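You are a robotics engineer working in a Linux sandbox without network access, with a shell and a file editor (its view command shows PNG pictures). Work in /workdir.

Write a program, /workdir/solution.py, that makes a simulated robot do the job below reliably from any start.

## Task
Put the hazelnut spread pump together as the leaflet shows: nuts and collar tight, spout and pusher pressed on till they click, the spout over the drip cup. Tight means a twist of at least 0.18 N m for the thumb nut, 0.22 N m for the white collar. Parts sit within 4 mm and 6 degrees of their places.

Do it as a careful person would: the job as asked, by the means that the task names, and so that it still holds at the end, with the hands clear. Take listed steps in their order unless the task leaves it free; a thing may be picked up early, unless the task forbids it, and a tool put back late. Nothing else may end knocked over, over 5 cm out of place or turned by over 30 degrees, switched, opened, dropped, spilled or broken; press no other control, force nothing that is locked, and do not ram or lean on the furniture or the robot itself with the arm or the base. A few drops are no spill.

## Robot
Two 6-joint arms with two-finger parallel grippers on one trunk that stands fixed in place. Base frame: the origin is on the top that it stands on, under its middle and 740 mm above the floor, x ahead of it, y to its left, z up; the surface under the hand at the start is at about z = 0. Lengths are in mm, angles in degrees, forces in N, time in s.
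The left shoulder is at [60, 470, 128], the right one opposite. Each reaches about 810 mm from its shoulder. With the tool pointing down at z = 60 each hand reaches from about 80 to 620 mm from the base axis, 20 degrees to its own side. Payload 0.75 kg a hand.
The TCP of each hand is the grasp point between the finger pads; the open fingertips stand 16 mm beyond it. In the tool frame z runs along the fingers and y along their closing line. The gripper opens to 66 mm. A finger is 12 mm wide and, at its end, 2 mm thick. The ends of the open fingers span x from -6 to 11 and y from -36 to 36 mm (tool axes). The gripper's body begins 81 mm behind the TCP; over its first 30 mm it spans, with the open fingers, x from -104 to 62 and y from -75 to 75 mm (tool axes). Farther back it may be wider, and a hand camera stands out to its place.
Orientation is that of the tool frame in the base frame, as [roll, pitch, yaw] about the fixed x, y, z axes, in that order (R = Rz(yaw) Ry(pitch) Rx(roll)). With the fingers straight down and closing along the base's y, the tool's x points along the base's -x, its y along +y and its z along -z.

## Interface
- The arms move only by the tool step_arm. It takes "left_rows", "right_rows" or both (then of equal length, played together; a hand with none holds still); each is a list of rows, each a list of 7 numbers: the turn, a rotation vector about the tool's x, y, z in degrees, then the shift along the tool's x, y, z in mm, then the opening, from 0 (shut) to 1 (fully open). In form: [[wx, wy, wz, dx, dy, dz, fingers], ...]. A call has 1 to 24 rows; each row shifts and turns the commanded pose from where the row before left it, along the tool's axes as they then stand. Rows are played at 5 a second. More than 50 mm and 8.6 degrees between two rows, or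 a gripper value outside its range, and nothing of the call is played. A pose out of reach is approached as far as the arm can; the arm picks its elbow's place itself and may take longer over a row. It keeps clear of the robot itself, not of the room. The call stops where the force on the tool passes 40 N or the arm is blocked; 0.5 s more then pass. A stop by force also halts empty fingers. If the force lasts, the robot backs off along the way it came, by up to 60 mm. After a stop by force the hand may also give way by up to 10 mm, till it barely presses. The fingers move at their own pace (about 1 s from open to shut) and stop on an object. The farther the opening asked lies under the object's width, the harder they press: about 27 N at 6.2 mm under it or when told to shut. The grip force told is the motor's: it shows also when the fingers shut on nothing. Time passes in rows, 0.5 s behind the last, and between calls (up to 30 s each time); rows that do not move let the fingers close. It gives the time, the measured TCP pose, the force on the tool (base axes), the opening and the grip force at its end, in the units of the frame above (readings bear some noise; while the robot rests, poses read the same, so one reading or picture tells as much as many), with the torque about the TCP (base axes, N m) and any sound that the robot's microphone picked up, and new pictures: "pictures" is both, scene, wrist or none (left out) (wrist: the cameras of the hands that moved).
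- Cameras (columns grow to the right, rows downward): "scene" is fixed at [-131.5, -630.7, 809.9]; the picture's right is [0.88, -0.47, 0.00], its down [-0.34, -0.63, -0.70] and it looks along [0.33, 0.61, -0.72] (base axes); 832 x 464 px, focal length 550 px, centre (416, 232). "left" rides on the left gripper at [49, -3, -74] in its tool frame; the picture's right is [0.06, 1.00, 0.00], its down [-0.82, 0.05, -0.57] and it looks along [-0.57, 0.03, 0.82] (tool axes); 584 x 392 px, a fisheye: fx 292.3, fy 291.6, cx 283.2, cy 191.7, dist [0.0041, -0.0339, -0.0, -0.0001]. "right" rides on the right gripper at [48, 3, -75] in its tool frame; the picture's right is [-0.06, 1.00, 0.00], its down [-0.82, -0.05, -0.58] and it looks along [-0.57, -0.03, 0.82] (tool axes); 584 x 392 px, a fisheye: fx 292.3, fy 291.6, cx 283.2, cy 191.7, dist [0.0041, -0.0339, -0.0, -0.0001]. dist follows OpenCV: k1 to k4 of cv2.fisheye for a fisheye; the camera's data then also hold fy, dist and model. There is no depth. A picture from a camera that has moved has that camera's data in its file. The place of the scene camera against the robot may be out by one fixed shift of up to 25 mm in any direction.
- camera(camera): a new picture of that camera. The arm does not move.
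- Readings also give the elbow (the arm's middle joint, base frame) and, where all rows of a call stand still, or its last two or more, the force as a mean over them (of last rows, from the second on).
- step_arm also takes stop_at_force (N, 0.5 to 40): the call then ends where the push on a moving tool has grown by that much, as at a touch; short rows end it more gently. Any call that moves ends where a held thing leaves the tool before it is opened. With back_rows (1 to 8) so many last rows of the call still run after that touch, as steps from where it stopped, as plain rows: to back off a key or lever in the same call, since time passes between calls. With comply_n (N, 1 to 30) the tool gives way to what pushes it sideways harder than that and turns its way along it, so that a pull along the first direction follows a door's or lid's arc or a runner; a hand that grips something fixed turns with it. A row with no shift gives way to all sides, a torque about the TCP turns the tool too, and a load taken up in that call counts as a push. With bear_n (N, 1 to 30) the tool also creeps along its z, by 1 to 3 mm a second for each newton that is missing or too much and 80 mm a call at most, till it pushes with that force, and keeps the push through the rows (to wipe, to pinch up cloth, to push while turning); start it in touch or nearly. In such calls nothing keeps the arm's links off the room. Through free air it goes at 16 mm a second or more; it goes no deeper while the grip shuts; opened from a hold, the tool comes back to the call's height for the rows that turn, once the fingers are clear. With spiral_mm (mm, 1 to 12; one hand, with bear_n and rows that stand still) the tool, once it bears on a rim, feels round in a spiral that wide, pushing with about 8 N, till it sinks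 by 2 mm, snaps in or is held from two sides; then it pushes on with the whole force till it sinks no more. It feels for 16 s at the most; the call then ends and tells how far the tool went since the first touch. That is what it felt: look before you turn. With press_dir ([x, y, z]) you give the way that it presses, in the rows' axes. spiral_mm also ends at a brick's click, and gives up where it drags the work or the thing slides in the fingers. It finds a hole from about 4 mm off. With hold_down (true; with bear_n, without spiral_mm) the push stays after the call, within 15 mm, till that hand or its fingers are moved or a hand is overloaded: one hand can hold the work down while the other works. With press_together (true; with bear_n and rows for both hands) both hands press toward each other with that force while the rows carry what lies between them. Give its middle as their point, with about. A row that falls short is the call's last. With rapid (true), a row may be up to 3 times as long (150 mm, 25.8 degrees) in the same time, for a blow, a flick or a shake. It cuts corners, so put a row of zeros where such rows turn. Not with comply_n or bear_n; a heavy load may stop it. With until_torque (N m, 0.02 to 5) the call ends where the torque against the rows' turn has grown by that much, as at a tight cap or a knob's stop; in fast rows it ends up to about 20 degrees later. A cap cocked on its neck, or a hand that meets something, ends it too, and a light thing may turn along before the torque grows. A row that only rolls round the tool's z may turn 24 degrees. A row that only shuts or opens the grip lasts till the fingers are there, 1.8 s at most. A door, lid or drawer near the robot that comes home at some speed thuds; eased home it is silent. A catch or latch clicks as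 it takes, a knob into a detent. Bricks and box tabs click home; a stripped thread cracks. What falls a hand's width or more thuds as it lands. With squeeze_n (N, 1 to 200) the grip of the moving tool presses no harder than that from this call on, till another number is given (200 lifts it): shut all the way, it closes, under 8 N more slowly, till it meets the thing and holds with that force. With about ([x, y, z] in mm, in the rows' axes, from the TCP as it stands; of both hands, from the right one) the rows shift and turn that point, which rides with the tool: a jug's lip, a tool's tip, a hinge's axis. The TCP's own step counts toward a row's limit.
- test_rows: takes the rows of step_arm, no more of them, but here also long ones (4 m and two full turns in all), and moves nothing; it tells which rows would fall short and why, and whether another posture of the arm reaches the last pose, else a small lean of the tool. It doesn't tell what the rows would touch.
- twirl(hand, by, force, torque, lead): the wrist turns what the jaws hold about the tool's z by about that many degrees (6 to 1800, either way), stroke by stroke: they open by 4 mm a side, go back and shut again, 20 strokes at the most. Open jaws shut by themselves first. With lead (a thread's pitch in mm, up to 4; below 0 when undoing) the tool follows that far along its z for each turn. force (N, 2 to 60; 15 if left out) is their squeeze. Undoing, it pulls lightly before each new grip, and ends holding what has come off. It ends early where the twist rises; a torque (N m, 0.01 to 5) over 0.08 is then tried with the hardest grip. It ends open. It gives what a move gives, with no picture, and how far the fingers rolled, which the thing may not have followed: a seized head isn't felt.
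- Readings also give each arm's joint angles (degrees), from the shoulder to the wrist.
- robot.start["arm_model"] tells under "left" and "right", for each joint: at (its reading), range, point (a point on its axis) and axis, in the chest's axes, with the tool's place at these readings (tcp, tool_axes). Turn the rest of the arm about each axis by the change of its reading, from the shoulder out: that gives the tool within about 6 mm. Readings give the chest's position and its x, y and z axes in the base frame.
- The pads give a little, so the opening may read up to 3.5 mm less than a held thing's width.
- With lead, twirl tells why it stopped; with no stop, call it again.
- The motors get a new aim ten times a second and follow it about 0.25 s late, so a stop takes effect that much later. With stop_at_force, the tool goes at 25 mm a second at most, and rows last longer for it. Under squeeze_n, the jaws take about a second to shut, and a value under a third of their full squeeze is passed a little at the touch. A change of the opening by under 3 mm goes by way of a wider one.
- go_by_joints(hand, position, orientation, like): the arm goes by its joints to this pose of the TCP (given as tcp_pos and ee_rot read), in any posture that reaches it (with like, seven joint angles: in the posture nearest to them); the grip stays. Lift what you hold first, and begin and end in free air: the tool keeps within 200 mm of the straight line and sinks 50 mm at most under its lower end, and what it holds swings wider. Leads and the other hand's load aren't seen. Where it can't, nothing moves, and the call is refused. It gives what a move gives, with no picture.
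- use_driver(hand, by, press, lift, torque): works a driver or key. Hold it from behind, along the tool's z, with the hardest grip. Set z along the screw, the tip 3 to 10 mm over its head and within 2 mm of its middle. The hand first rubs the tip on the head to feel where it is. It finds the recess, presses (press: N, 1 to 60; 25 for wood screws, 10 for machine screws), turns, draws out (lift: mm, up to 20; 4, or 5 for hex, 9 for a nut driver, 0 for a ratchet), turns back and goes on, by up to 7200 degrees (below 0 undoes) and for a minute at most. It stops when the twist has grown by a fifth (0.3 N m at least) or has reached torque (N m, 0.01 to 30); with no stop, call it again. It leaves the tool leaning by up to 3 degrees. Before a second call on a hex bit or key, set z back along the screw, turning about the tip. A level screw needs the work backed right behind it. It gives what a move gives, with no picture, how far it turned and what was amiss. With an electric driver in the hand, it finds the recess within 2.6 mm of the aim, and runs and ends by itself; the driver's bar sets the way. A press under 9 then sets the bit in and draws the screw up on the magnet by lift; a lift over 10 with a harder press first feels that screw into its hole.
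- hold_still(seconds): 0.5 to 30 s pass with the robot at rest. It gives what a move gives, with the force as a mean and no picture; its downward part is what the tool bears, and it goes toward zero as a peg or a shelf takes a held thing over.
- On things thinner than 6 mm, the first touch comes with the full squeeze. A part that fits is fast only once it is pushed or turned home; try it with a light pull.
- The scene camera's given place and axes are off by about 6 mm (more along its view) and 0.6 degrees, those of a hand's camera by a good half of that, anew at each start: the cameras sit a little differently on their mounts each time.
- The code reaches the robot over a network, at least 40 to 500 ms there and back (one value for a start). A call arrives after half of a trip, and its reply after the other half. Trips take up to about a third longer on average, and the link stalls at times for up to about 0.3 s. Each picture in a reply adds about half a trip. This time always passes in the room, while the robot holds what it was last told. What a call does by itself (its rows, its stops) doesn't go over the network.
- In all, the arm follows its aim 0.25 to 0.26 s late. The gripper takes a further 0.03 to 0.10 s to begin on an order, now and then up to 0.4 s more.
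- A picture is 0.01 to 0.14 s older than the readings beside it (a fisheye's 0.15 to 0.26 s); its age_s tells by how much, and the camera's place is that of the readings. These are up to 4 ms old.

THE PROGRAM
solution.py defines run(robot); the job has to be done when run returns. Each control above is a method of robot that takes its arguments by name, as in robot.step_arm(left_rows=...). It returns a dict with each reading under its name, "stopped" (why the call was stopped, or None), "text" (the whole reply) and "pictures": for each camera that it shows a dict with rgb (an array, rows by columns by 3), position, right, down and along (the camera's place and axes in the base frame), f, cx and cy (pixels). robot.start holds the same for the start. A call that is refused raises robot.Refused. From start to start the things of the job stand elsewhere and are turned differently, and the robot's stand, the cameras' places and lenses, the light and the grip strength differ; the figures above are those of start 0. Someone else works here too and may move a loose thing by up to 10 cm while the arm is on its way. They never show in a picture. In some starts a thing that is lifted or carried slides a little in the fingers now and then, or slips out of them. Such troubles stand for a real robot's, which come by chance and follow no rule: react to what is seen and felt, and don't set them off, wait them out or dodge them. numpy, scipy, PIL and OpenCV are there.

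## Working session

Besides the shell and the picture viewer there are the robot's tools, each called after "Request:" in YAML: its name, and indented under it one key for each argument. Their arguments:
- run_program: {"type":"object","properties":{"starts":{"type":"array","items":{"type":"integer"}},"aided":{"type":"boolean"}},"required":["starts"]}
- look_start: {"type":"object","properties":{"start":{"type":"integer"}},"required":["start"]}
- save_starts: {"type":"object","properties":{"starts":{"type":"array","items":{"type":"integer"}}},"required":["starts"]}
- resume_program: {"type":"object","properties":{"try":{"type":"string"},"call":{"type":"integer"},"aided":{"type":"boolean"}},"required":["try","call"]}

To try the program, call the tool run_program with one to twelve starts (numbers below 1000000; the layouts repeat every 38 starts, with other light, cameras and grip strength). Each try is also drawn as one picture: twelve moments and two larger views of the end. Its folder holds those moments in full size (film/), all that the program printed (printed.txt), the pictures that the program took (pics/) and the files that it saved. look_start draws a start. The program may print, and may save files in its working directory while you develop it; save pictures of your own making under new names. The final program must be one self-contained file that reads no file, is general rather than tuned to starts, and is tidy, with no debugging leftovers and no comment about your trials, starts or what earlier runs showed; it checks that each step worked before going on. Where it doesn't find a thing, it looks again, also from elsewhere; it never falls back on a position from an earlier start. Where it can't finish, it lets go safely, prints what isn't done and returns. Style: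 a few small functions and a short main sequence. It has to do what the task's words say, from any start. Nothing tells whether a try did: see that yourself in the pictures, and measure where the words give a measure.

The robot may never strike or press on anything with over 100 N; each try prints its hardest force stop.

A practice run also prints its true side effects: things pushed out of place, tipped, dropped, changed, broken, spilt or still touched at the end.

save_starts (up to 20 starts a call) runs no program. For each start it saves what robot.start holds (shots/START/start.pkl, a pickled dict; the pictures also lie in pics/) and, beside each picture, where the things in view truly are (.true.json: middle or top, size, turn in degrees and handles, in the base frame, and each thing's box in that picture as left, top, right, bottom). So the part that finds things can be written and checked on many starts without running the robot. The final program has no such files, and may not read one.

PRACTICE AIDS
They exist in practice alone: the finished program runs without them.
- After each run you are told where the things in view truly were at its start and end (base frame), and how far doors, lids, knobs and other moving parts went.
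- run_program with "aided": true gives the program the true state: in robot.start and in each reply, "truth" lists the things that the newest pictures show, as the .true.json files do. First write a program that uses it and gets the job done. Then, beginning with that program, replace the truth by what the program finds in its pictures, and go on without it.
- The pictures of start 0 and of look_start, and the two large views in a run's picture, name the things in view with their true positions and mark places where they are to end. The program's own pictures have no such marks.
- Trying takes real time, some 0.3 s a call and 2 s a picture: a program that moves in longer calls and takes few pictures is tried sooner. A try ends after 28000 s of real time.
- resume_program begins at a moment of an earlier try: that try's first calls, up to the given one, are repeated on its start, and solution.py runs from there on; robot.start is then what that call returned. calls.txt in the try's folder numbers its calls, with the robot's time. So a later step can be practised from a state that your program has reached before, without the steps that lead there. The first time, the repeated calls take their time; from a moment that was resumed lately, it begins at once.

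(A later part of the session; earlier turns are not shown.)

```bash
    while (height := part.pose[2, 3] - target[2, 3]) > end - 2.5:
        note("    lower", height, "push", hand.push(), hand.lag(), (carry(hand.pose, tips) - carry(tool, tips))[:, :2].ravel(), hand.reply[hand.name + "_ft_force"], things=[part])  # dev
        if not hand.holds():
            raise Trouble(f"the {part.name} has left the fingers")
        if hand.push() < 3 and hand.lag() < 15:
            drop = 2.5 if height > entry - 5 or hand.push() > 1.5 else np.clip((height - end) / 2, 2.5, 12)
            hand.nudge(tool, tips.mean(0), drop, 0.5 * (height > entry + 2))
        elif height < end + 3.5:
            return
        elif radii:
            feel_round(hand, radii.pop(0))
            if part.pose[2, 3] - target[2, 3] < height - 2:
                tool = raised(hand.pose, tool[2, 3] - hand.pose[2, 3])
        else:
            raise Trouble(f"the {part.name} does not go in")


def press_home(hand, target, entry):
    """Presses the load down, harder and harder, till it clicks."""
    part, clicks = hand.load, hand.clicks
    tool, tips = target @ inv(part.place), tips_of(part)
    hand.settle(raised(tool, entry + 5), tips)
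    for force, radius in ((5, 0), (5, 2), (12, 2), (18, 3), (25, 0)):
        while hand.push() < force and hand.clicks == clicks and (height := part.pose[2, 3] - target[2, 3]) > -28:
            note("    press", height, "push", hand.push(), hand.lag(), (carry(hand.pose, tips) - carry(tool, tips))[:, :2].ravel(), hand.reply[hand.name + "_ft_force"], things=[part])  # dev
            hand.nudge(tool, tips.mean(0), 2.5 + (height < entry - 5), 0.5 * (height > entry + 2))
        if radius and hand.clicks == clicks:
            feel_round(hand, radius)
    note("    pressed", part.pose[2, 3] - target[2, 3], hand.push(), hand.clicks - clicks, things=[part])  # dev
    hand.lift(max(target[2, 3] - part.pose[2, 3], 0) + 4)
    if hand.clicks == clicks:
        raise Trouble(f"the {part.name} does not click")


def let_go(hand):
    hand.load = None
    hand.grip(hand.gap() + RELEASE_GAP)
    hand.lift(50)


def set_down(bench, hand, pose, base=None):
    """Puts the load down on the table, or on a thing."""
    with contextlib.suppress(Trouble):
        bring(bench, hand, raised(pose, 30))
    if norm((hand.load.pose - pose)[:2, 3]) > 20:
        raise Trouble(f"the {hand.load.name} cannot be put down")
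    lower(hand, pose, 0, 0)
    hand.load.put(pose, base)
    let_go(hand)


def shut_on(hand, part, squeeze=200):
    hand.grip(0, squeeze)
    if not hand.spans(part):
        raise Trouble(f"the fingers have missed the {part.name}")


def tighten(hand, part, idle):
    """Turns on slowly, till the twist is well over what is asked for or the fingers slip; gives the twist that held."""
    twists = [0]
    shut_on(hand, part)
    while len(twists) < 12 and max(twists) - 0.08 < twists[-1] < 1.75 * THREADS[part.name].tight:
        hand.roll(4.5, still=2)
        twists.append(hand.twist() - idle)
    note("  tighten", np.round(twists, 2).tolist(), idle, hand.gap(), things=[part])  # dev
    return np.mean(sorted(twists)[-2:]), 4.5 * (len(twists) - 1)


def screw(bench, part):
    """Turns a part down its thread, stroke by stroke, and tightens it: the twist has to show in two grips."""
    hand, middle, (first, last) = bench.choose_stroke(part)
    (pitch, tight), home, opened = THREADS[part.name], SEATS[part.name], GRIPS[part.name].width + RELEASE_GAP
    squeeze, idles, meets, tries, shown = 200 if middle[2, 2] < -0.993 else 12, [0.04], False, 0, 0
    note("strokes", hand.name, first, last, np.degrees(np.arccos(-middle[2, 2])), hand.solve(bench.housing.pose @ part.seat @ middle))  # dev

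    def tool(roll):
        return shift(*(part.pose - bench.housing.pose @ part.seat)[:3, 3]) @ bench.housing.pose @ part.seat @ middle @ turn("z", roll)

    hand.opening = min(opened, WIDEST)
    bench.go_above(hand, raised(tool(0), 30))
    bench.go_down(hand, raised(tool(0), 30))
    for count in range(int(450 * (part.seat[2, 3] - home) / pitch / (last - first)) + 14):
        start = max(first, -25) if meets else first
        if meets or count % 3 == 0:
            hand.roll(-as_steps(inv(tool(0)) @ hand.meant())[2], still=3)
            measure_pump(bench, [hand.look()])
        hand.roll(start - as_steps(inv(tool(0)) @ hand.meant())[2], still=2)
        hand.settle(tool(start), near=0.7)
        if meets:
            twist, turned = tighten(hand, part, np.median(idles))
            meets, tries = twist > 0.6 * tight, tries + 1
            shown += twist > tight * max(1.05, 1.5 - 0.08 * tries)
            if shown == 2:
                let_go(hand)
                return hand
        else:
            shut_on(hand, part, squeeze)
            to_go = 360 * (part.seat[2, 3] - home) / pitch
            meets = not hand.roll(last - first, 24 if to_go > last - first + 150 else 9, until_torque=0.1)
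            turned = (as_steps(inv(tool(0)) @ hand.pose)[2] - first)
            idles += [] if meets else [hand.twist()]
            note("  stroke", count, turned, meets, hand.twist(), (hand.pose - tool(0))[:3, 3], hand.reply[hand.name + "_ft_force"], hand.gap(), things=[part])  # dev
        part.place = part.seat = raised(part.seat, max(-pitch * turned / 360, home - part.seat[2, 3]))
        hand.grip(opened)
        if meets and not hand.bias.any():
            hand.lift(30)
            hand.fix_aim()
    raise Trouble(f"the {part.name} does not get tight")
E
cat > src/i_job.py <<'E'
# ---------------------------------------------------------------- the job

Step = collections.namedtuple("Step", "name onto spot entry end")
Thread = collections.namedtuple("Thread", "pitch tight")
SEATS = {"drip cup": 7, "liner": 13.5, "cover": 107, "thumb nut": 113, "barrel": 23, "ball": 30, "spring": 32, "piston": 102,
         "collar": 121, "portion ring": 149, "spout": 178, "pusher": 203}
THREADS, CLICKING = {"thumb nut": Thread(1, 0.18), "collar": Thread(3, 0.22)}, ("spout", "pusher")
STEPS = [Step("drip cup", "housing", (0, -102), 2, 0), Step("liner", "housing", (0, 0), 69, 0), Step("cover", "housing", (0, 0), 20, 0),
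         Step("thumb nut", "housing", (72, 0), 14, 6), Step("thumb nut", "housing", (-72, 0), 14, 6),
         Step("barrel", "cover", (0, 0), 108, 0), Step("ball", "barrel", (0, 0), 116, 119), Step("spring", "barrel", (0, 0), 113, 68),
         Step("piston", "barrel", (0, 0), 43, 0), Step("collar", "piston", (0, 0), 49, 10), Step("portion ring", "piston", (0, 0), 45, 0),
         Step("spout", "piston", (0, 0), 16, 0), Step("pusher", "spout", (0, 0), 12, 0)]


def target_of(bench, step, seat):
    """The seat in the pump, shifted with the top of the part that it goes onto."""
    onto, pose = bench.named(step.onto)[0], bench.housing.pose @ seat
    if onto is bench.housing:
        return pose
    top = (0, 0, onto.hull[:, 2].max())
    return shift(*(carry(onto.pose, top) - carry(bench.housing.pose @ onto.seat, top))[:2]) @ pose


def choose_move(bench, step, part):
    end = bench.housing.pose @ shift(*step.spot, SEATS[step.name] + step.end)
    return bench.choose_grip(part, part.pose, end, max(step.entry - step.end, 0) + 20)


def fetch(bench, step, part):
    """Takes a part in a grip that also suits its seat, if need be by way of the table; gives the seat as turned for that grip."""
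    move = choose_move(bench, step, part)
    if move.cost > 9 and part.name != "ball":
        end = bench.housing.pose @ shift(*step.spot, SEATS[step.name] + step.end)
        ferry = bench.choose_ferry(part, end, max(step.entry - step.end, 0) + 20)
        note("ferry?", move.cost, ferry.cost)  # dev
        if ferry.cost + 4 < move.cost:
            note("== ferry", step.name, ferry.hand.name, ferry.end[:3, 3], "lean", np.degrees(np.arcsin(-ferry.grip[2, 0])))  # dev
            take(bench, ferry.hand, part, ferry.grip)
            set_down(bench, ferry.hand, ferry.end)
            move = choose_move(bench, step, part)
    if move.hand is None:
        raise Trouble(f"no hand can take the {part.name} to its place")
    note("==", step.name, move.cost, move.hand.name, move.hand.solve(part.pose @ move.grip), move.hand.solve(move.end @ move.grip), "lean", np.degrees(np.arcsin(-move.grip[2, 0])))  # dev
    seat = raised(inv(bench.housing.pose) @ move.end, -step.end)
    view_pump(bench, move.hand, raised(move.end, step.entry - step.end) @ move.grip)
    take(bench, move.hand, part, move.grip)
    return seat


def insert(bench, step, part, seat):
    """Brings the held part into its seat and lets it go there."""
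    hand, housing = part.base, bench.housing
    shot = bring(bench, hand, raised(target_of(bench, step, seat), step.entry + 25))
    before = housing.pose  # dev
    fit([shot], bench.scene, [(housing, housing.pose @ shift(z=100), AS_BEFORE)], passes=(2.5, 1.5, 1))
    merit = match(housing, [shot], bench.scene, trust=30)
    note("  over", merit, as_steps(inv(before) @ housing.pose), shot=shot, things=[t for t in bench.scene if t.rides_on(housing)] + [part])  # dev
    if merit < SEEN:
        raise Trouble("the pump is not where it was")
    target = target_of(bench, step, seat)
    if part.name in CLICKING:
        press_home(hand, target, step.entry)
    else:
        for _ in range(3):
            lower(hand, target, step.entry, step.end)
            check_load(bench, hand)
            if part.pose[2, 3] - target[2, 3] < step.end + 5:
                break
        else:
            raise Trouble(f"the {part.name} slides in the fingers")
    part.base, part.place = housing, raised(seat, step.end * (part.name in THREADS))
    part.seat = part.place
    let_go(hand)
    measure_pump(bench, [hand.look()])


def clear_hands(bench):
    """Puts back what the hands hold, and takes them out of the way."""
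    for hand in bench.hands:
        if hand.holds():
            hand.lift(40)
            set_down(bench, hand, *hand.taken_from)
        elif hand.opening == 0:
            if hand.load:
                hand.load.put(NOWHERE)
            let_go(hand)
    for hand in bench.hands:
        bench.park(hand)


def do_step(bench, step):
    """Does a step of the leaflet; after trouble it looks over the table and tries again."""
    part = None
    for attempt in range(ATTEMPTS):
        try:
            if attempt:
                clear_hands(bench)
                find_things(bench, Plan(look_over_table(bench)))
            if part is None or part.base is not bench.housing:
                part = min((t for t in bench.named(step.name) if t.base is not bench.housing), key=lambda t: choose_move(bench, step, t).cost)
                insert(bench, step, part, fetch(bench, step, part))
            if part.name in THREADS:
                measure_pump(bench, [screw(bench, part).look()])
            return True
        except (Trouble, bench.robot.Refused) as trouble:
            print(f"{step.name}: {trouble}")
    return False


ATTEMPTS = 5


def run(robot):
    bench = Bench(robot)
    survey(bench)
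    to_do = list(itertools.dropwhile(lambda step: do_step(bench, step), STEPS))
    clear_hands(bench)
    print("Not done: " + ", ".join(step.name for step in to_do) if to_do else "The pump is put together.")
E
python3 - <<'E'
def sub(f,a,b):
    s=open(f).read();assert s.count(a)==1,(f,a,s.count(a));open(f,'w').write(s.replace(a,b))
sub('/workdir/src/f_planning.py','self.scene, self.table = [Thing("stand", np.eye(4))], None','self.scene, self.table, self.surveys = [Thing("stand", np.eye(4))], None, 0')
E
cat > dev/fake.py <<'E'
"""A stand-in robot with sticking joints and simple contacts, and perfect sight: for the logic alone."""
import sys,glob,pickle,time,os,traceback
sys.path.insert(0,'/workdir/dev')
for f in sorted(glob.glob('/workdir/src/*.py')): exec(compile(open(f).read(),f,'exec'))
exec(open('/workdir/dev/common.py').read())
from truth import things as truths0
np.set_printoptions(precision=1,suppress=True,linewidth=200)
VERB=os.environ.get('V','');NOTES=[];LOG=[]
def note(*a,**k):
    a=[round(float(x),2) if isinstance(x,(float,np.floating)) else x for x in a];NOTES.append(a)
    if VERB: print(f'[{R.calls} {R.t:.0f}]',*a)
def truths(s):
    f=f'/workdir/dev/cache/layout{s}.pkl'
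    return pickle.load(open(f,'rb')) if os.path.exists(f) else truths0(s)
class Fake:
    class Refused(Exception): pass
    def __init__(s,n):
        s.start=pickle.load(open(f'/workdir/shots/{n}/start.pkl','rb'));s.rng=np.random.default_rng(n);s.t=0;s.calls=0;s.pics=0;s.bench=None;s.turned={};s.room=[]
        s.q={};s.aim={};s.gap={h:66. for h in SIDES};s.pen={h:0 for h in SIDES};s.tw={h:0 for h in SIDES};s.clicked=set();s.held={h:None for h in SIDES}
        for h in SIDES: s.q[h]=np.delete(s.start[h+'_joint angles'],2).astype(float);s.aim[h]=links(SIDES[h],s.q[h])[2]
    def follow(s,h):
        qa,reach=joints_for(SIDES[h],s.aim[h]);assert reach<605.5,reach
        assert (qa>JOINT_RANGE[:,0]-1).all() and (qa<JOINT_RANGE[:,1]+1).all(),qa
        r=np.hypot(*(s.aim[h][:2,3]-(60,470*SIDES[h])));w=.4+.0019*r;lo=np.array([-.2,0,-.3,-.25,-.3,-.4]);hi=np.array([.2,2*w,.9,.25,.3,.4]);q=s.q[h]
        n=s.rng.normal(0,1,6)*[.04,.15,.15,.1,.12,.12];q=np.where(q<qa+lo,qa+lo+abs(n),np.where(q>qa+hi,qa+hi-abs(n),q));s.q[h]=q;s.text=''
        s.pen[h]=0;s.down=3.3 if (q-qa)[2]<.1 or (q-qa)[1]<.3 else -3
        hand=[x for x in s.bench.hands if x.name==h][0] if s.bench else None
        if hand and s.bench.table and 'ball' in [t.name for t in s.bench.scene]:
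            part=hand.load;s.room.append((s.bench.clearance(hand,q[None],s.gap[h],s.apart,carry(part.place,part.hull[::9]) if part else ())[0],s.calls,s.apart and s.apart.name,bool(part)))
        if hand and hand.load:
            part=hand.load;P=links(SIDES[h],q)[2]@part.place;H=s.bench.housing.pose;loc=carry(inv(H),P[:3,3]);floor=P[2,3]-carry(P,part.hull)[:,2].min()+(27 if part.name=='ball' else 0)
            for st in STEPS:
                if st.name==part.name and norm(loc[:2]-st.spot)<8: floor=SEATS[st.name]+(st.end if st.name in THREADS else -13 if st.name in CLICKING else 0)
            s.pen[h]=max(floor-P[2,3],0)
            if part.name in CLICKING and s.pen[h]>6 and floor>100 and part not in s.clicked: s.clicked.add(part);s.text='sound: a click'
    apart=None
    def reply(s,stopped=None):
        r=dict(stopped=stopped,text=getattr(s,'text',''),time=s.t);s.calls+=1;s.t+=.25
        for h in SIDES:
            P=raised(links(SIDES[h],s.q[h])[2],s.pen[h]);r[h+'_tcp_pos']=np.round(P[:3,3],1);r[h+'_ee_rot']=np.round(Rotation.from_matrix(P[:3,:3]).as_euler('xyz',degrees=True),1)
            r[h+'_ft_force']=[0,0,getattr(s,'down',0)+1.1*s.pen[h]];r[h+'_ft_torque']=-P[:3,2]*(s.tw[h]+s.rng.normal(0,.02));r[h+'_finger_gap']=s.gap[h];r[h+'_joint angles']=np.insert(s.q[h],2,0)
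        return r
    def step_arm(s,until_torque=None,squeeze_n=None,**kw):
        (k,rows),=kw.items();h=k[:-5];assert 1<=len(rows)<=24;said=''
        for row in rows:
            pure=row[0]==row[1]==0 and not any(row[3:6]);assert norm(row[:3])<=(24 if pure else 8.6) and norm(row[3:6])<=50 and 0<=row[6]<=1,row
            s.t+=.2;s.aim[h]=s.aim[h]@as_pose(row[:6]);s.follow(h);said+=s.text;g=row[6]*66
            if g==0 and s.held[h] is None:
                p=carry(links(SIDES[h],s.q[h])[2],GRIP_POINT[:3,3]);c=[t for t in s.bench.scene if t.name in GRIPS]
                s.held[h]=min(c,key=lambda t:abs(norm(carry(t.pose,(0,0,GRIPS[t.name].height))-p)-np.mean(GRIPS[t.name].wall)*(t is s.apart))+20*(t is not s.apart))
            if g>0: s.held[h]=None;s.tw[h]=0
            g=GRIPS[s.held[h].name].width if s.held[h] else g
            if not any(row[:6]): s.t+=abs(g-s.gap[h])/66
            s.gap[h]=g;p=s.held[h]
            if p and pure and p.name in THREADS and p.base is s.bench.housing:
                full=2210 if p.name!='collar' else 1200;s.turned[p]=min(s.turned.get(p,0)+row[2],full+35);s.tw[h]=.04+max(s.turned[p]-full,0)*.011
                if until_torque and s.tw[h]>.04+until_torque:
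                    for x in SIDES: s.aim[x]=links(SIDES[x],s.q[x])[2]
                    s.t+=.75;return s.reply('torque')
        s.t+=.5;s.text=said;return s.reply()
    def go_by_joints(s,hand,position,orientation,like):
        s.aim[hand]=shift(*position);s.aim[hand][:3,:3]=Rotation.from_euler('xyz',orientation,degrees=True).as_matrix();s.follow(hand);s.t+=.5;return s.reply()
    def hold_still(s,seconds): s.t+=seconds;return s.reply()
def look(self): R.pics+=1;R.t+=.7;return None
Hand.look=look
def slide(*a,**k): pass
def fit(*a,**k): pass
def match(*a,**k): return .6
def true_thing(t):
    th=Thing(NAMES[t['name']],true_pose(t))
    if t['tilt']>20: th.put(shift(*t['centre'][:2])@turn('z',t['yaw'])@th.resting(TILTS[th.name][1]))
    return th
def survey(bench):
    R.bench=bench
    for hand in bench.hands:
        hand.play(np.vstack([hand.arc(hand.goal, drawn_in := np.r_[hand.goal[0], REST[1:]]), hand.arc(drawn_in, REST)]));hand.fix_aim()
    bench.table=Solid('table',(410,590),-5000,5000,0,shift(300,0));T=[true_thing(t) for t in truths(R.n) if t['name'] in NAMES]
    bench.scene+=T
    for b in bench.named('ball'): b.put(b.pose,bench.named('block')[0]) if bench.named('block') else None
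    R.apart=None;look_over_table(bench)
def find_things(*a): pass
def Plan(*a): pass
_choose=choose_move;_take=take;_screw=screw
def take(bench,hand,part,grip): R.apart=part;return _take(bench,hand,part,grip)
def screw(bench,part): R.apart=part;return _screw(bench,part)
ATTEMPTS=1
if __name__=='__main__':
  for n in eval('np.r_['+sys.argv[1]+']'):
    R=Fake(n);R.n=n;NOTES.clear();t0=time.process_time();b=Bench(R);survey(b);out=[]
    have=[t.name for t in b.scene];miss=[x for x in set(EASIEST_FIRST+['ball']) if have.count(x)<(EASIEST_FIRST+['ball']).count(x)]
    if 'housing' in miss: print(n,'no housing');continue
    for st in STEPS:
        t=R.t;k=len(NOTES)
        if not [x for x in b.named(st.name) if x.base is not b.housing] or (st.name=='ball' and 'block' in miss): ok=None
        else:
            try: ok=do_step(b,st)
            except Exception: traceback.print_exc();ok=False
        if not ok:
            for h in b.hands: h.load=None;h.opening=66
            x=([x for x in b.named(st.name) if x.base is not b.housing] or [Thing(st.name)])[0]
            if x not in b.scene: b.scene.append(x)
            x.base=b.housing;x.place=x.seat=shift(*st.spot,SEATS[st.name])
        N=NOTES[k:];e=[a for a in N if a[0]=='==']
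        out.append(f"{st.name[:4]} "+('-' if ok is None else ('' if ok else 'FAIL ')+(f"{e[0][2]:.1f}{e[0][3][0]}{e[0][-1]:.0f}" if e else '')+''.join(' FERRY' for a in N if a[0]=='== ferry')+''.join(f" s{a[1][0]}{a[2]}:{a[3]}/{a[4]:.0f}" for a in N if a[0]=='strokes')+f" {R.t-t:.0f}s"))
    clear_hands(b);S=[a[1] for a in NOTES if a[0]=='settled' and a[1]]
    print(n,f"T {R.t:.0f} calls {R.calls} pics {R.pics} cpu {time.process_time()-t0:.0f} settle {np.mean(S):.1f}/{max(S)} room",[(round(r[0],1),)+r[1:3] for r in sorted([r for r in R.room if not r[3]],key=lambda r:r[0])[:1]],'|',' | '.join(out),flush=True)
E
cd dev; OMP_NUM_THREADS=1 timeout 500 python3 fake.py 0,1
```

```text
spring: the hand does not come to rest at its place
portion ring: the hand does not come to rest at its place
0 T 1684 calls 930 pics 167 cpu 61 settle 4.2/14 room [(np.float64(-2.8), 262, 'thumb nut')] | drip 2.0l8 58s | line 1.4l0 82s | cove 1.1l8 71s | thum 2.1l24 sr-150:150/0 258s | thum 0.8l0 sl-150:150/0 229s | barr 1.7l24 83s | ball 3.4r24 69s | spri FAIL 2.9r24 71s | pist 2.2l32 80s | coll 3.5r24 sl-150:150/3 233s | port FAIL 3.4r24 83s | spou 2.5l16 FERRY 156s | push 3.6r32 94s
barrel: the hand does not come to rest at its place
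piston: the hand does not come to rest at its place
portion ring: the hand does not come to rest at its place
1 T 1540 calls 835 pics 162 cpu 56 settle 3.2/13 room [(np.float64(-5.0), 103, 'liner')] | drip 1.6l0 62s | line 1.2l0 69s | cove 0.7l0 63s | thum 0.8l0 sl-150:150/0 222s | thum 1.0l0 sl-150:150/0 221s | barr FAIL 5.7r48 59s | ball 5.9r40 67s | spri 0.9l0 76s | pist FAIL 4.4r40 80s | coll 5.0r40 sl-150:150/0 201s | port FAIL 5.8r40 84s | spou 3.1l-16 FERRY 135s | push 5.3l48 86s
```

```bash
cd /workdir; ls; ls src dev; wc -l src/*.py dev/*.py; cat solution.py
```

```text
dev
pics
runs
shots
solution.py
src
start0
dev:
__pycache__
boxfit.py
bundle0.py
cache
common.py
cover.py
cover2.py
dim.json
dims.py
drift.py
env.py
errfit.py
errfit2.py
fake.py
fing.py
fit1.py
harness.py
lab.py
layouts.py
mech.py
mont.py
notes.py
plot.py
probe.py
sheet.py
show1.py
src_v1
src_v2
t_cal.py
t_col.py
t_find.py
t_fit.py
t_lag.py
t_lag2.py
t_leaf.py
t_log.py
t_o2.py
t_ortho.py
t_prof.py
t_show.py
t_tau.py
t_yaw.py
truth.py
v2.py
v3.py
views.py
vis0.py

src:
a_geometry.py
b_things.py
c_camera.py
d_finding.py
e_hand.py
f_planning.py
g_looking.py
h_handling.py
i_job.py
   123 src/a_geometry.py
   149 src/b_things.py
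   194 src/c_camera.py
   167 src/d_finding.py
   173 src/e_hand.py
   157 src/f_planning.py
   123 src/g_looking.py
   154 src/h_handling.py
   118 src/i_job.py
    41 dev/boxfit.py
    49 dev/bundle0.py
    15 dev/common.py
    18 dev/cover.py
    18 dev/cover2.py
    28 dev/dims.py
    12 dev/drift.py
    37 dev/env.py
    34 dev/errfit.py
    21 dev/errfit2.py
   106 dev/fake.py
    52 dev/fing.py
    19 dev/fit1.py
    58 dev/harness.py
    94 dev/lab.py
    16 dev/layouts.py
   118 dev/mech.py
    12 dev/mont.py
     8 dev/notes.py
     6 dev/plot.py
    55 dev/probe.py
    12 dev/sheet.py
    10 dev/show1.py
     9 dev/t_cal.py
    22 dev/t_col.py
    14 dev/t_find.py
    11 dev/t_fit.py
    22 dev/t_lag.py
     8 dev/t_lag2.py
     8 dev/t_leaf.py
     8 dev/t_log.py
     7 dev/t_o2.py
    21 dev/t_ortho.py
     5 dev/t_prof.py
     4 dev/t_show.py
    29 dev/t_tau.py
    24 dev/t_yaw.py
     7 dev/truth.py
     5 dev/v2.py
     5 dev/v3.py
    26 dev/views.py
   155 dev/vis0.py
  2587 total
exec(open('/workdir/dev/harness.py').read())
exec(open('/workdir/dev/probe.py').read())
def run(robot):
    robot=Rec(robot);b=begin(robot)
    for i in range(9): do(b,i)
```

```bash
cd /workdir; for f in src/a*.py src/b*.py src/c*.py; do echo "=== $f"; cat $f; done
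```

```text
=== src/a_geometry.py
"""Puts the hazelnut spread pump together as its leaflet shows.

The hand cameras survey the table and calibrate the arms. Then each part is
found, gripped, measured in the fingers, brought to its place and checked there.
Lengths are in mm, angles in degrees; a pose is a 4 x 4 matrix.
"""
import collections
import contextlib
import functools
import itertools

import cv2
import numpy as np
from numpy.linalg import inv, norm
from scipy.optimize import least_squares
from scipy.spatial.transform import Rotation


class Trouble(Exception):
    """A step did not work out."""


# ---------------------------------------------------------------- poses and arms

SIDES = {"left": 1, "right": -1}
UPPER_ARM, FOREARM, WRIST, CRANK = 305.94, 300.0, 199.7, 11.31
JOINT_RANGE = np.array([(-175, 175), (-104, 70), (2, 178), (-175, 175), (-105, 126), (-175, 175)])


def shift(x=0.0, y=0.0, z=0.0):
    pose = np.tile(np.eye(4), np.broadcast(x, y, z).shape + (1, 1))
    pose[..., 0, 3], pose[..., 1, 3], pose[..., 2, 3] = x, y, z
    return pose


def turn(axis, angle):
    i, j = {"x": (1, 2), "y": (2, 0), "z": (0, 1)}[axis]
    pose, angle = np.tile(np.eye(4), np.shape(angle) + (1, 1)), np.radians(angle)
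    pose[..., i, i] = pose[..., j, j] = np.cos(angle)
    pose[..., j, i], pose[..., i, j] = np.sin(angle), -np.sin(angle)
    return pose


def as_pose(steps):
    """Rotation vector and shift (six numbers) to a pose."""
    steps = np.array(steps, float)
    pose = shift(*steps[..., 3:].T)
    pose[..., :3, :3] = Rotation.from_rotvec(steps[..., :3], degrees=True).as_matrix()
    return pose


def as_steps(pose):
    return np.concatenate([Rotation.from_matrix(pose[..., :3, :3]).as_rotvec(degrees=True), pose[..., :3, 3]], -1)


def carry(pose, points):
    return np.asarray(points, float) @ np.swapaxes(pose[..., :3, :3], -1, -2) + (
        pose[:3, 3] if pose.ndim == 2 else pose[..., None, :3, 3])


def unit(vectors):
    return vectors / (norm(vectors, axis=-1, keepdims=True) + 1e-12)


def grid(*axes):
    return [a.ravel() for a in np.meshgrid(*axes, indexing="ij")]


def links(side, joints):
    """Poses of the elbow, the wrist and the tool."""
    q = np.moveaxis(np.asarray(joints, float), -1, 0)
    elbow = shift(60, 470 * side, 128) @ turn("z", -side * q[0]) @ turn("y", q[1]) @ shift(60, 0, 300)
    wrist = elbow @ turn("y", q[2]) @ turn("z", -side * q[3]) @ shift(z=FOREARM) @ turn("y", q[4])
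    return elbow, wrist, wrist @ turn("z", -side * q[5]) @ shift(z=WRIST)


def joints_for(side, tool):
    """Joint angles (elbow up) for tool poses, and the wrist's distance from the shoulder."""
    x, y, z = np.moveaxis(tool[..., :3, 3] - WRIST * tool[..., :3, 2] - (60, 470 * side, 128), -1, 0)
    reach = np.sqrt(x * x + y * y + z * z)
    d = np.clip(reach, 20, UPPER_ARM + FOREARM - 0.5)
    heading = np.degrees(np.arctan2(y, x))
    lean = np.degrees(np.arctan2(np.hypot(x, y), z) - np.arccos((UPPER_ARM**2 + d * d - FOREARM**2) / (2 * UPPER_ARM * d)))
    bend = 180 - np.degrees(np.arccos((UPPER_ARM**2 + FOREARM**2 - d * d) / (2 * UPPER_ARM * FOREARM)))
    rest = turn("y", -lean - bend) @ turn("z", -heading) @ tool
    wrist = np.degrees([-side * np.arctan2(rest[..., 1, 2], rest[..., 0, 2]), np.arccos(np.clip(rest[..., 2, 2], -1, 1)),
                        -side * np.arctan2(rest[..., 2, 1], -rest[..., 2, 0])])
    return np.stack([-side * heading, lean - CRANK, bend + CRANK, *wrist], -1), reach


class Arm:
    """An arm's kinematics, with the errors of its readings as far as they are known."""

    def __init__(self, name, reply):
        self.name, self.side, self.reply = name, SIDES[name], reply
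        self.shoulder = np.array([60.0, 470 * self.side, 128])
        self.errors = np.zeros(12)  # six joint offsets, the base's shift, the camera's turn
        picture = reply["pictures"][name]
        camera = shift(*picture["position"])
        camera[:3, :3] = Rotation.from_matrix(np.array([picture[k] for k in ("right", "down", "along")]).T).as_matrix()
        self.sighted = inv(self.reading()) @ camera

    def reading(self):
        pose = shift(*self.reply[self.name + "_tcp_pos"])
        pose[:3, :3] = Rotation.from_euler("xyz", self.reply[self.name + "_ee_rot"], degrees=True).as_matrix()
        return pose

    def joints(self):
        return joints_for(self.side, self.reading())[0]

    def gap(self):
        return self.reply[self.name + "_finger_gap"]

    def tool(self, joints=None):
        joints = self.joints() if joints is None else joints
        return shift(*self.errors[6:9]) @ links(self.side, joints + self.errors[:6])[2]

    def solve(self, tool):
        joints, reach = joints_for(self.side, shift(*-self.errors[6:9]) @ tool)
        return joints - self.errors[:6], reach

    def mount(self):
        return shift(z=8) @ as_pose([*self.errors[9:], 0, 0, -8]) @ self.sighted
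=== src/b_things.py
# ---------------------------------------------------------------- things

def stretch(start, end, count):
    """Points along a line, each with the step that it stands for."""
    step = (np.array(end, float) - start) / count
    return np.hstack([start + np.outer(np.arange(count) + 0.5, step), np.tile(step, (count, 1))])


def rim(size, height):
    """Points and steps around a circle (size is its radius) or a rectangle (its half widths)."""
    if np.isscalar(size):
        count = int(24 + size)
        angle = np.arange(count) * 2 * np.pi / count
        x, y, step = size * np.cos(angle), size * np.sin(angle), 2 * np.pi / count
        return np.c_[x, y, 0 * x + height, -y * step, x * step, 0 * x]
    corners = np.array([(1, 1, 1), (-1, 1, 1), (-1, -1, 1), (1, -1, 1)]) * (*size, height)
    return np.vstack([stretch(corners[i - 1], corners[i], int(8 + size[1 - i % 2] / 4)) for i in range(4)])


class Solid:
    """A cylinder, a box or (without height) a ball, along the z of its place. Without a colour it shows no edges."""

    def __init__(self, colour, size, low, high, bore=0, place=np.eye(4)):
        self.colour, self.size, self.low, self.high, self.bore, self.place = colour, size, low, high, bore, place
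        self.round, self.ball = np.isscalar(size), low == high
        self.rims = [rim(size, low), rim(size, high)] + ([rim(bore, high)] if bore else [])

    def edges(self, eye):
        """Points and steps along the edges and, as seen from the eye, the outline."""
        if self.ball:
            to_eye = eye - (0, 0, self.low)
            share = min(self.size**2 / (to_eye @ to_eye), 0.9)
            facing = turn("z", np.degrees(np.arctan2(eye[1], eye[0]))) @ turn("y", np.degrees(np.arccos(unit(to_eye)[2])))
            outline = rim(self.size * np.sqrt(1 - share), share * norm(to_eye))
            return np.hstack([carry(shift(z=self.low) @ facing, outline[:, :3]), outline[:, 3:] @ facing[:3, :3].T])
        if self.round:
            angles = np.arctan2(eye[1], eye[0]) + np.arccos(min(1, self.size / (np.hypot(*eye[:2]) + 1e-9))) * np.array([1, -1])
            feet = self.size * np.c_[np.cos(angles), np.sin(angles)]
        else:
            feet = np.array([(1, 1), (-1, 1), (-1, -1), (1, -1)]) * self.size
        count = int(4 + (self.high - self.low) / 5)
        return np.vstack(self.rims + [stretch((*foot, self.low), (*foot, self.high), count) for foot in feet])

    def hides(self, eye, points):
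        """Which points it hides from the eye."""
        way = points - eye + 1e-9

        def between(axis, low, high):
            a, b = (low - eye[axis]) / way[:, axis], (high - eye[axis]) / way[:, axis]
            return np.minimum(a, b), np.maximum(a, b)

        def within(size, margin):
            if np.isscalar(size):
                a, b = (way[:, :2] ** 2).sum(1), way[:, :2] @ eye[:2]
                root = np.sqrt(np.maximum(b * b - a * (eye[:2] @ eye[:2] - (size + margin) ** 2), 0))
                return (-b - root) / a, (-b + root) / a
            (a, b), (c, d) = (between(i, -size[i] - margin, size[i] + margin) for i in (0, 1))
            return np.maximum(a, c), np.minimum(b, d)

        core = 0.65 * self.size if self.ball else -0.1
        (a, b), (c, d) = within(core if self.ball else self.size, -0.1), between(2, self.low - core, self.high + core)
        enters, leaves = np.maximum(np.maximum(a, c), 0), np.minimum(np.minimum(b, d), 1 - 0.3 / norm(way, axis=1))
        a, b = within(self.bore, 0.1) if self.bore else (1, 0)
        return (leaves > enters + 1e-6) & ~((a <= enters) & (b >= leaves))

    def distance(self, points):
        """How far points lie outside of it (negative inside), its bore counting as filled."""
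        x, y, z = np.moveaxis(points, -1, 0)
        if self.ball:
            return np.sqrt(x * x + y * y + (z - self.low) ** 2) - self.size
        outside = [np.hypot(x, y) - self.size] if self.round else [abs(x) - self.size[0], abs(y) - self.size[1]]
        outside.append(np.maximum(self.low - z, z - self.high))
        return np.sqrt(sum(np.maximum(o, 0) ** 2 for o in outside)) + np.minimum(np.max(outside, 0), 0)


STUDS = [shift(x=72), shift(x=-72)]
SHAPES = {
    "housing": [Solid("light", (88, 66), 0, 82.5, 50.5), Solid("light", (42, 38), 0, 9, (36.5, 29), shift(y=-102)),
                Solid("light", (60, 0.1), 37, 73, 0, shift(y=-66)), Solid(None, 51, 0, 13)]
    + [Solid("light", *size, 0, stud) for stud in STUDS for size in ((8, 82.5, 105), (2.8, 105, 127))],
    "drip cup": [Solid("dark", (34, 26.2), 0, 17.8)],
    "liner": [Solid("yellow", 48.75, 0, 93, 46.9)],
    "cover": [Solid("dark", (88, 52), 0, 5.8), Solid("dark", 20.6, 11.3, 23, 16.8), Solid(None, 19.5, 5.8, 11.3, 16.8)]
    + [Solid("dark", 3.65, 5.6, 5.81, 0, stud) for stud in STUDS],
    "thumb nut": [Solid("yellow", 13.6, 5.3, 16, 3.2), Solid("yellow", 10.4, 0, 5.3)],
    "barrel": [Solid("light", 16, 2, 108), Solid("light", 20.7, 108, 122, 13.8), Solid(None, 14, 0, 2)],
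    "ball": [Solid("light", 7.8, 8, 8)],
    "spring": [Solid("light", 11.8, 3, 69.7, 10.2), Solid(None, 11.8, 0, 3, 10.2)],
    "piston": [Solid("blue", 12.3, 0, 17.1), Solid("light", 5.9, 17.1, 91.5)],
    "collar": [Solid("light", 27.1, 0, 28, 6.45)],
    "portion ring": [Solid("red", 11.9, 0, 15.9, 6.35)],
    "spout": [Solid("light", 13.4, 0, 25.4), Solid("light", 5, 25.4, 37), Solid(None, 4.8, 0, 20, 0, shift(y=-102)),
              Solid("light", 4.85, 13.4, 102, 0, shift(z=18.2) @ turn("x", 90.4))],
    "pusher": [Solid("brown", 20, 7.2, 17.2), Solid("brown", 10, 0, 7.2)],
    "block": [Solid("light", (120, 30), 0, 28)]
    + [Solid("dark", size, 27.8, 28.01, 0, shift(x)) for x, size in ((-90, 17), (-25, 13), (35, 13))],
    "leaflet": [Solid("light", (210, 1.5), 0, 305, 0, shift(y=-95) @ turn("x", -30)), Solid("light", (210, 96), 0, 3.5)],
    "stand": [Solid("dark", 52, 0, 110), Solid("dark", 24, 0, 520, 0, shift(z=107) @ turn("y", -18.5))]
    + [Solid("dark", *size, 0, shift(60, y)) for y in (470, -470) for size in ((105, 0, 25), (65, 25, 190))],
}


class Thing:
    """Something that stands on the table, sits on another thing or is held in a hand."""

    def __init__(self, name, pose=None):
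        self.name, self.solids, self.base, self.place, self.seat = name, SHAPES[name], None, pose, None
        self.coloured = [s for s in self.solids if s.colour]
        self.hull = np.vstack([carry(s.place, s.edges(np.array([1e4, 0, 0]))[:, :3]) for s in self.solids])
        self.middle = (self.hull.min(0) + self.hull.max(0)) / 2
        self.radius = norm(self.hull - self.middle, axis=1).max()
        self.round = all(s.round and np.allclose(s.place, np.eye(4)) for s in self.solids)

    @property
    def pose(self):
        return self.place if self.base is None else self.base.pose @ self.place

    def put(self, pose, base=None):
        self.base, self.place = base, pose if base is None else inv(base.pose) @ pose

    def centre(self):
        return carry(self.pose, self.middle)

    def resting(self, tilt):
        """Its pose when it rests on the table at that tilt, its middle over the origin."""
        pose = turn("x", tilt) @ shift(*-self.middle)
        return shift(z=-carry(pose, self.hull)[:, 2].min()) @ pose

    def rides_on(self, other):
        return self is other or self.base is other

    def edges(self, eye):
        found = []
        for solid in self.coloured:
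            pose = self.pose @ solid.place
            edges = solid.edges(carry(inv(pose), eye))
            found.append(np.hstack([carry(pose, edges[:, :3]), edges[:, 3:] @ pose[:3, :3].T]))
        return np.vstack(found)

    def hides(self, eye, points):
        to_centre, hidden = self.centre() - eye, np.zeros(len(points), bool)
        near = norm(np.cross(unit(points - eye), to_centre), axis=1) < self.radius
        for solid in self.solids if near.any() else ():
            back = inv(self.pose @ solid.place)
            hidden[near] |= solid.hides(carry(back, eye), carry(back, points[near]))
        return hidden

    def distance(self, points):
        return np.min([s.distance(carry(inv(self.pose @ s.place), points)) for s in self.solids], 0)
=== src/c_camera.py
# ---------------------------------------------------------------- pictures

FINGER_OUTLINE = np.array([(-28, 7, -56), (-2.4, -0.1, 15.7), (7.5, -0.1, 15.7), (7.5, 1.3, 15.7),
                           (19.5, 22, -38), (25.5, 25, -44), (25.5, 120, -44)])
FINGER_EDGES = np.array([[(7.5, -0.1, 15.7), (-2.4, -0.1, 15.7)], [(-2.4, -0.1, 15.7), (-17.6, 4.15, -26.7)],
                         [(7.5, 1.28, 15.7), (12.9, 13.6, -11.7)]])


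COLOURS = {"table": [(0, 0, 0), (0.02, 0, 0.04), (-0.01, 0, -0.04)], "light": [(0.12, -0.1, 0.03), (0.1, -0.08, -0.005)],
           "dark": [(0.12, -0.08, -0.06), (0.06, -0.02, -0.12)], "yellow": [(0.22, -0.45, -0.02), (0.45, -1.1, 0)],
           "red": [(0.55, -0.08, -0.03), (1, -0.15, -0.06)], "brown": [(0.4, -0.28, -0.04)], "blue": [(-0.2, 0.35, -0.04)]}


def lookup(image, pixels):
    flat = pixels.reshape(-1, 2).astype(np.float32)
    padded = np.resize(flat, (len(flat) // 1000 + 1, 1000, 2))
    values = cv2.remap(image, padded, None, cv2.INTER_LINEAR)
    return values.reshape(-1, *image.shape[2:])[:len(flat)].reshape(pixels.shape[:-1] + image.shape[2:])


FINE, COARSE = 0.6, 1.5


def slopes(rgb, blur):
    lab = cv2.GaussianBlur(cv2.cvtColor(rgb.astype(np.float32) / 255, cv2.COLOR_RGB2Lab), (0, 0), blur)
    dx, dy = (cv2.Sobel(lab, cv2.CV_32F, i, 1 - i) / 8 for i in (1, 0))
    return np.dstack([(dx * dx).sum(2), (dy * dy).sum(2), 2 * (dx * dy).sum(2)])


def contrast(slope, pixels, normals):
    """How much more the colour changes across an edge than along it."""
    xx, yy, xy = np.moveaxis(lookup(slope, pixels), -1, 0)
    nx, ny = normals[..., 0], normals[..., 1]
    across = np.maximum(xx * nx * nx + yy * ny * ny + xy * nx * ny, 0)
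    return np.maximum(np.sqrt(across) - np.sqrt(np.maximum(xx + yy - across, 0)), 0)


def nearest_edges(slope, pixels, normals, spread):
    """The way from each pixel to the likeliest edge along its normal, and that edge's weight."""
    way = np.arange(-3 * spread, 3 * spread + 0.01, 0.5 if spread > 1 else 0.25)
    sharp = contrast(slope, pixels[:, None] + way[:, None] * normals[:, None], normals[:, None])
    merit = sharp / (sharp + 6) * np.exp(-(way / spread) ** 2 / 4)
    merit[:, 1:-1] *= (sharp[:, 1:-1] >= sharp[:, :-2]) & (sharp[:, 1:-1] >= sharp[:, 2:])
    merit[:, [0, -1]] = 0
    best = merit.argmax(1)
    near = sharp**4 * (abs(way - way[best, None]) < 1.3) + 1e-12
    peak = sharp[np.arange(len(best)), best] * (best > 0)
    return (near * way).sum(1) / near.sum(1), (peak / (peak + 2)) ** 2


class Shot:
    """A hand camera's picture with the arm's state when it was taken."""

    def __init__(self, arm, picture):
        self.arm, self.joints, self.gap, self.rgb = arm, arm.joints(), arm.gap(), picture["rgb"]
        self.focal, self.centre = np.array([picture["f"], picture["fy"]]), np.array([picture["cx"], picture["cy"]])
        self.lens = [*picture["dist"][::-1], 1]
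        self.error = np.eye(4)
        self.mask_fingers()

    @functools.lru_cache(16)
    def slopes(self, blur):
        return slopes(self.rgb, blur)

    def camera(self):
        return self.error @ self.arm.tool(self.joints) @ self.arm.mount()

    def pixels(self, points):
        """Where points, given in the camera's frame, show."""
        off = np.hypot(points[..., 0], points[..., 1]) + 1e-9
        angle = np.minimum(np.arctan2(off, points[..., 2]), 1.5)
        return points[..., :2] * (angle * np.polyval(self.lens, angle**2) / off)[..., None] * self.focal + self.centre

    def rays(self, pixels):
        flat = (pixels - self.centre) / self.focal
        angle = seen = norm(flat, axis=-1, keepdims=True)
        for _ in range(6):
            angle = seen / np.polyval(self.lens, angle**2)
        return np.concatenate([unit(flat) * np.sin(angle), np.cos(angle)], -1)

    def edge_pixels(self, points, tangents):
        """Pixels of edge points, the edges' normals there and the length that each point stands for."""
        pixels = self.pixels(points)
        along = (self.pixels(points + 0.01 * tangents) - pixels) * 100
        return pixels, unit(along)[..., ::-1] * (-1, 1), norm(along, axis=-1)

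    def outline(self, things, scene):
        """The points of these things' edges that show: owners, points (camera's frame), pixels, normals, weights."""
        camera = self.camera()
        edges = [thing.edges(camera[:3, 3]) for thing in things]
        owners, edges = np.repeat(np.arange(len(things)), [len(e) for e in edges]), np.vstack(edges)
        points = carry(inv(camera), edges[:, :3])
        pixels, normals, lengths = self.edge_pixels(points, edges[:, 3:] @ camera[:3, :3])
        shows = (lookup(self.clear, pixels) > 0) & (points[:, 2] > 20)
        for thing in scene:
            shows[shows] = ~thing.hides(camera[:3, 3], edges[shows, :3])
        return owners[shows], points[shows], pixels[shows], normals[shows], np.minimum(lengths[shows] / 3, 2)

    def tints(self):
        """Red and blue against green, and the brightness, as logarithms."""
        red, green, blue = np.log(cv2.GaussianBlur(self.rgb, (0, 0), 0.7) + np.float32(4)).transpose(2, 0, 1)
        return np.dstack([red - green, blue - green, 0.08 * green])

    def colours(self):
        """For each pixel, which of the COLOURS it has, counting from 1; 0 where the fingers hide it."""
        usual = np.float32([t for tints in COLOURS.values() for t in tints])
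        numbers = np.repeat(np.arange(len(COLOURS)) + 1, [len(tints) for tints in COLOURS.values()])
        likeness = (self.tints() - self.arm.table_tint) @ usual.T - (usual**2).sum(1) / 2
        return (numbers[likeness.argmax(2)] * self.clear).astype(np.uint8)

    def mask_fingers(self):
        rows, columns = np.indices(self.rgb.shape[:2])
        hidden = (np.hypot(columns - self.centre[0], rows - self.centre[1]) > 1.04 * self.focal[0]).astype(np.uint8)
        for side in (1, -1):
            corners = (FINGER_OUTLINE + (0, self.gap / 2, 0)) * (1, side, 1)
            outline = self.pixels(carry(inv(self.arm.mount()), np.vstack(np.linspace(corners[:-1], corners[1:], 12, axis=1))))
            cv2.fillPoly(hidden, [np.vstack([outline, (outline[-1, 0], 900), (outline[0, 0], 900)]).round().astype(np.int32)], 1)
        hidden[[0, -1]] = hidden[:, [0, -1]] = 1
        self.clear = 1 - cv2.dilate(hidden, np.ones((5, 5)))


def sight_camera(arm, shots):
    """Finds the camera's place on the gripper from the edges of the fingers."""
    shot, ends = shots[0], FINGER_EDGES + (0, np.median([s.gap for s in shots]) / 2, 0)
    ends = np.vstack([ends, ends * (1, -1, 1)])
    counts = (8, 30, 30) * 2
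    points = np.vstack([a + np.outer(np.linspace(0.1, 0.9, n), b - a) for (a, b), n in zip(ends, counts)])
    tangents = np.repeat(ends[:, 1] - ends[:, 0], counts, 0)
    usual = np.median([s.rgb for s in shots], 0)
    fine, coarse = slopes(usual, FINE), slopes(usual, 2)
    view = inv(arm.sighted)
    normals = shot.edge_pixels(carry(view, points), tangents @ view[:3, :3].T)[1]
    tries = np.array(grid([0], [0], [0], *[np.arange(-15, 15.1, 1.25)] * 3)).T
    merit = contrast(coarse, shot.pixels(carry(view @ as_pose(tries), points)), normals)
    steps = tries[np.sqrt(merit).sum(1).argmax()]
    for spread in (3, 2, 1, 1):
        def place(x):
            return shot.pixels(carry(view @ as_pose(x), points))
        way, weight = nearest_edges(fine, place(steps), normals, spread)
        edges = place(steps) + way[:, None] * normals
        steps = least_squares(lambda x: np.r_[((place(x) - edges) * normals).sum(1) * weight, 2 * x[:3]],
                              steps, loss="cauchy", f_scale=0.4 * spread).x
    arm.sighted = inv(as_pose(steps)) @ arm.sighted
    for shot in shots:
        shot.mask_fingers()


def table_tint(shots):
    """The commonest tint of what lies between the arms."""
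    tints = []
    for shot in shots:
        pixels = shot.pixels(carry(inv(shot.camera()), np.c_[(*grid(range(50, 500, 15), range(-450, 451, 15), [0]),)]))
        tints.append(lookup(shot.tints(), pixels)[lookup(shot.clear, pixels) > 0])
    return np.median(np.vstack(tints), 0)


ERROR_SPREAD = np.array([1, 0.5, 0.5, 2.5, 2.5, 2.5, 5, 5, 1, 0.3, 0.3, 0.3])


def shared_features(shots):
    """Pairs of pictures and the rays, in their cameras' frames, to spots that both show."""
    sift, found, pairs = cv2.SIFT_create(contrastThreshold=0.02), [], []
    for shot in shots:
        mask = cv2.erode(shot.clear, np.ones((11, 11)))
        spots, looks = sift.detectAndCompute(cv2.cvtColor(shot.rgb, cv2.COLOR_RGB2GRAY), mask)
        found.append((shot.rays(np.array([s.pt for s in spots]).reshape(-1, 2) - 0.25), looks))
    for (i, (rays_i, looks_i)), (j, (rays_j, looks_j)) in itertools.combinations(enumerate(found), 2):
        if min(len(rays_i), len(rays_j)) > 1:
            pairs += [(i, j, rays_i[a.queryIdx], rays_j[a.trainIdx])
                      for a, b in cv2.BFMatcher().knnMatch(looks_i, looks_j, 2) if a.distance < 0.7 * b.distance]
    return [np.array(column) for column in zip(*pairs)]


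def calibrate(arms, shots):
    """Finds the errors of the arms' readings: with them, the rays to each shared spot meet."""
    first, second, rays_a, rays_b = shared_features(shots)

    def misses(errors):
        for arm, own in zip(arms, errors.reshape(2, -1)):
            arm.errors = own
        cameras = np.array([shot.camera() for shot in shots])
        a, b = (np.einsum("nij,nj->ni", cameras[k, :3, :3], rays) for k, rays in ((first, rays_a), (second, rays_b)))
        base = cameras[second, :3, 3] - cameras[first, :3, 3]
        a_side, b_side = np.cross(a, base), np.cross(b, base)
        return 290 * (a_side * b).sum(1) / np.sqrt((a_side**2 + b_side**2).sum(1) + 1)

    errors, prior = np.zeros(24), np.diag(np.tile(ERROR_SPREAD, 2) ** -2.0) * 10
    for spread in np.repeat([16, 8, 4, 2, 1.2], 3):
        miss = misses(errors)
        slope = np.array([misses(errors + e) - miss for e in np.eye(24) * 0.01]) * 100
        weighted = slope / (1 + (miss / spread) ** 2) ** 2 / spread**2
        errors = errors - np.linalg.solve(weighted @ slope.T + prior, weighted @ miss + prior @ errors)
    return np.mean(abs(misses(errors)) < 1.5)
```

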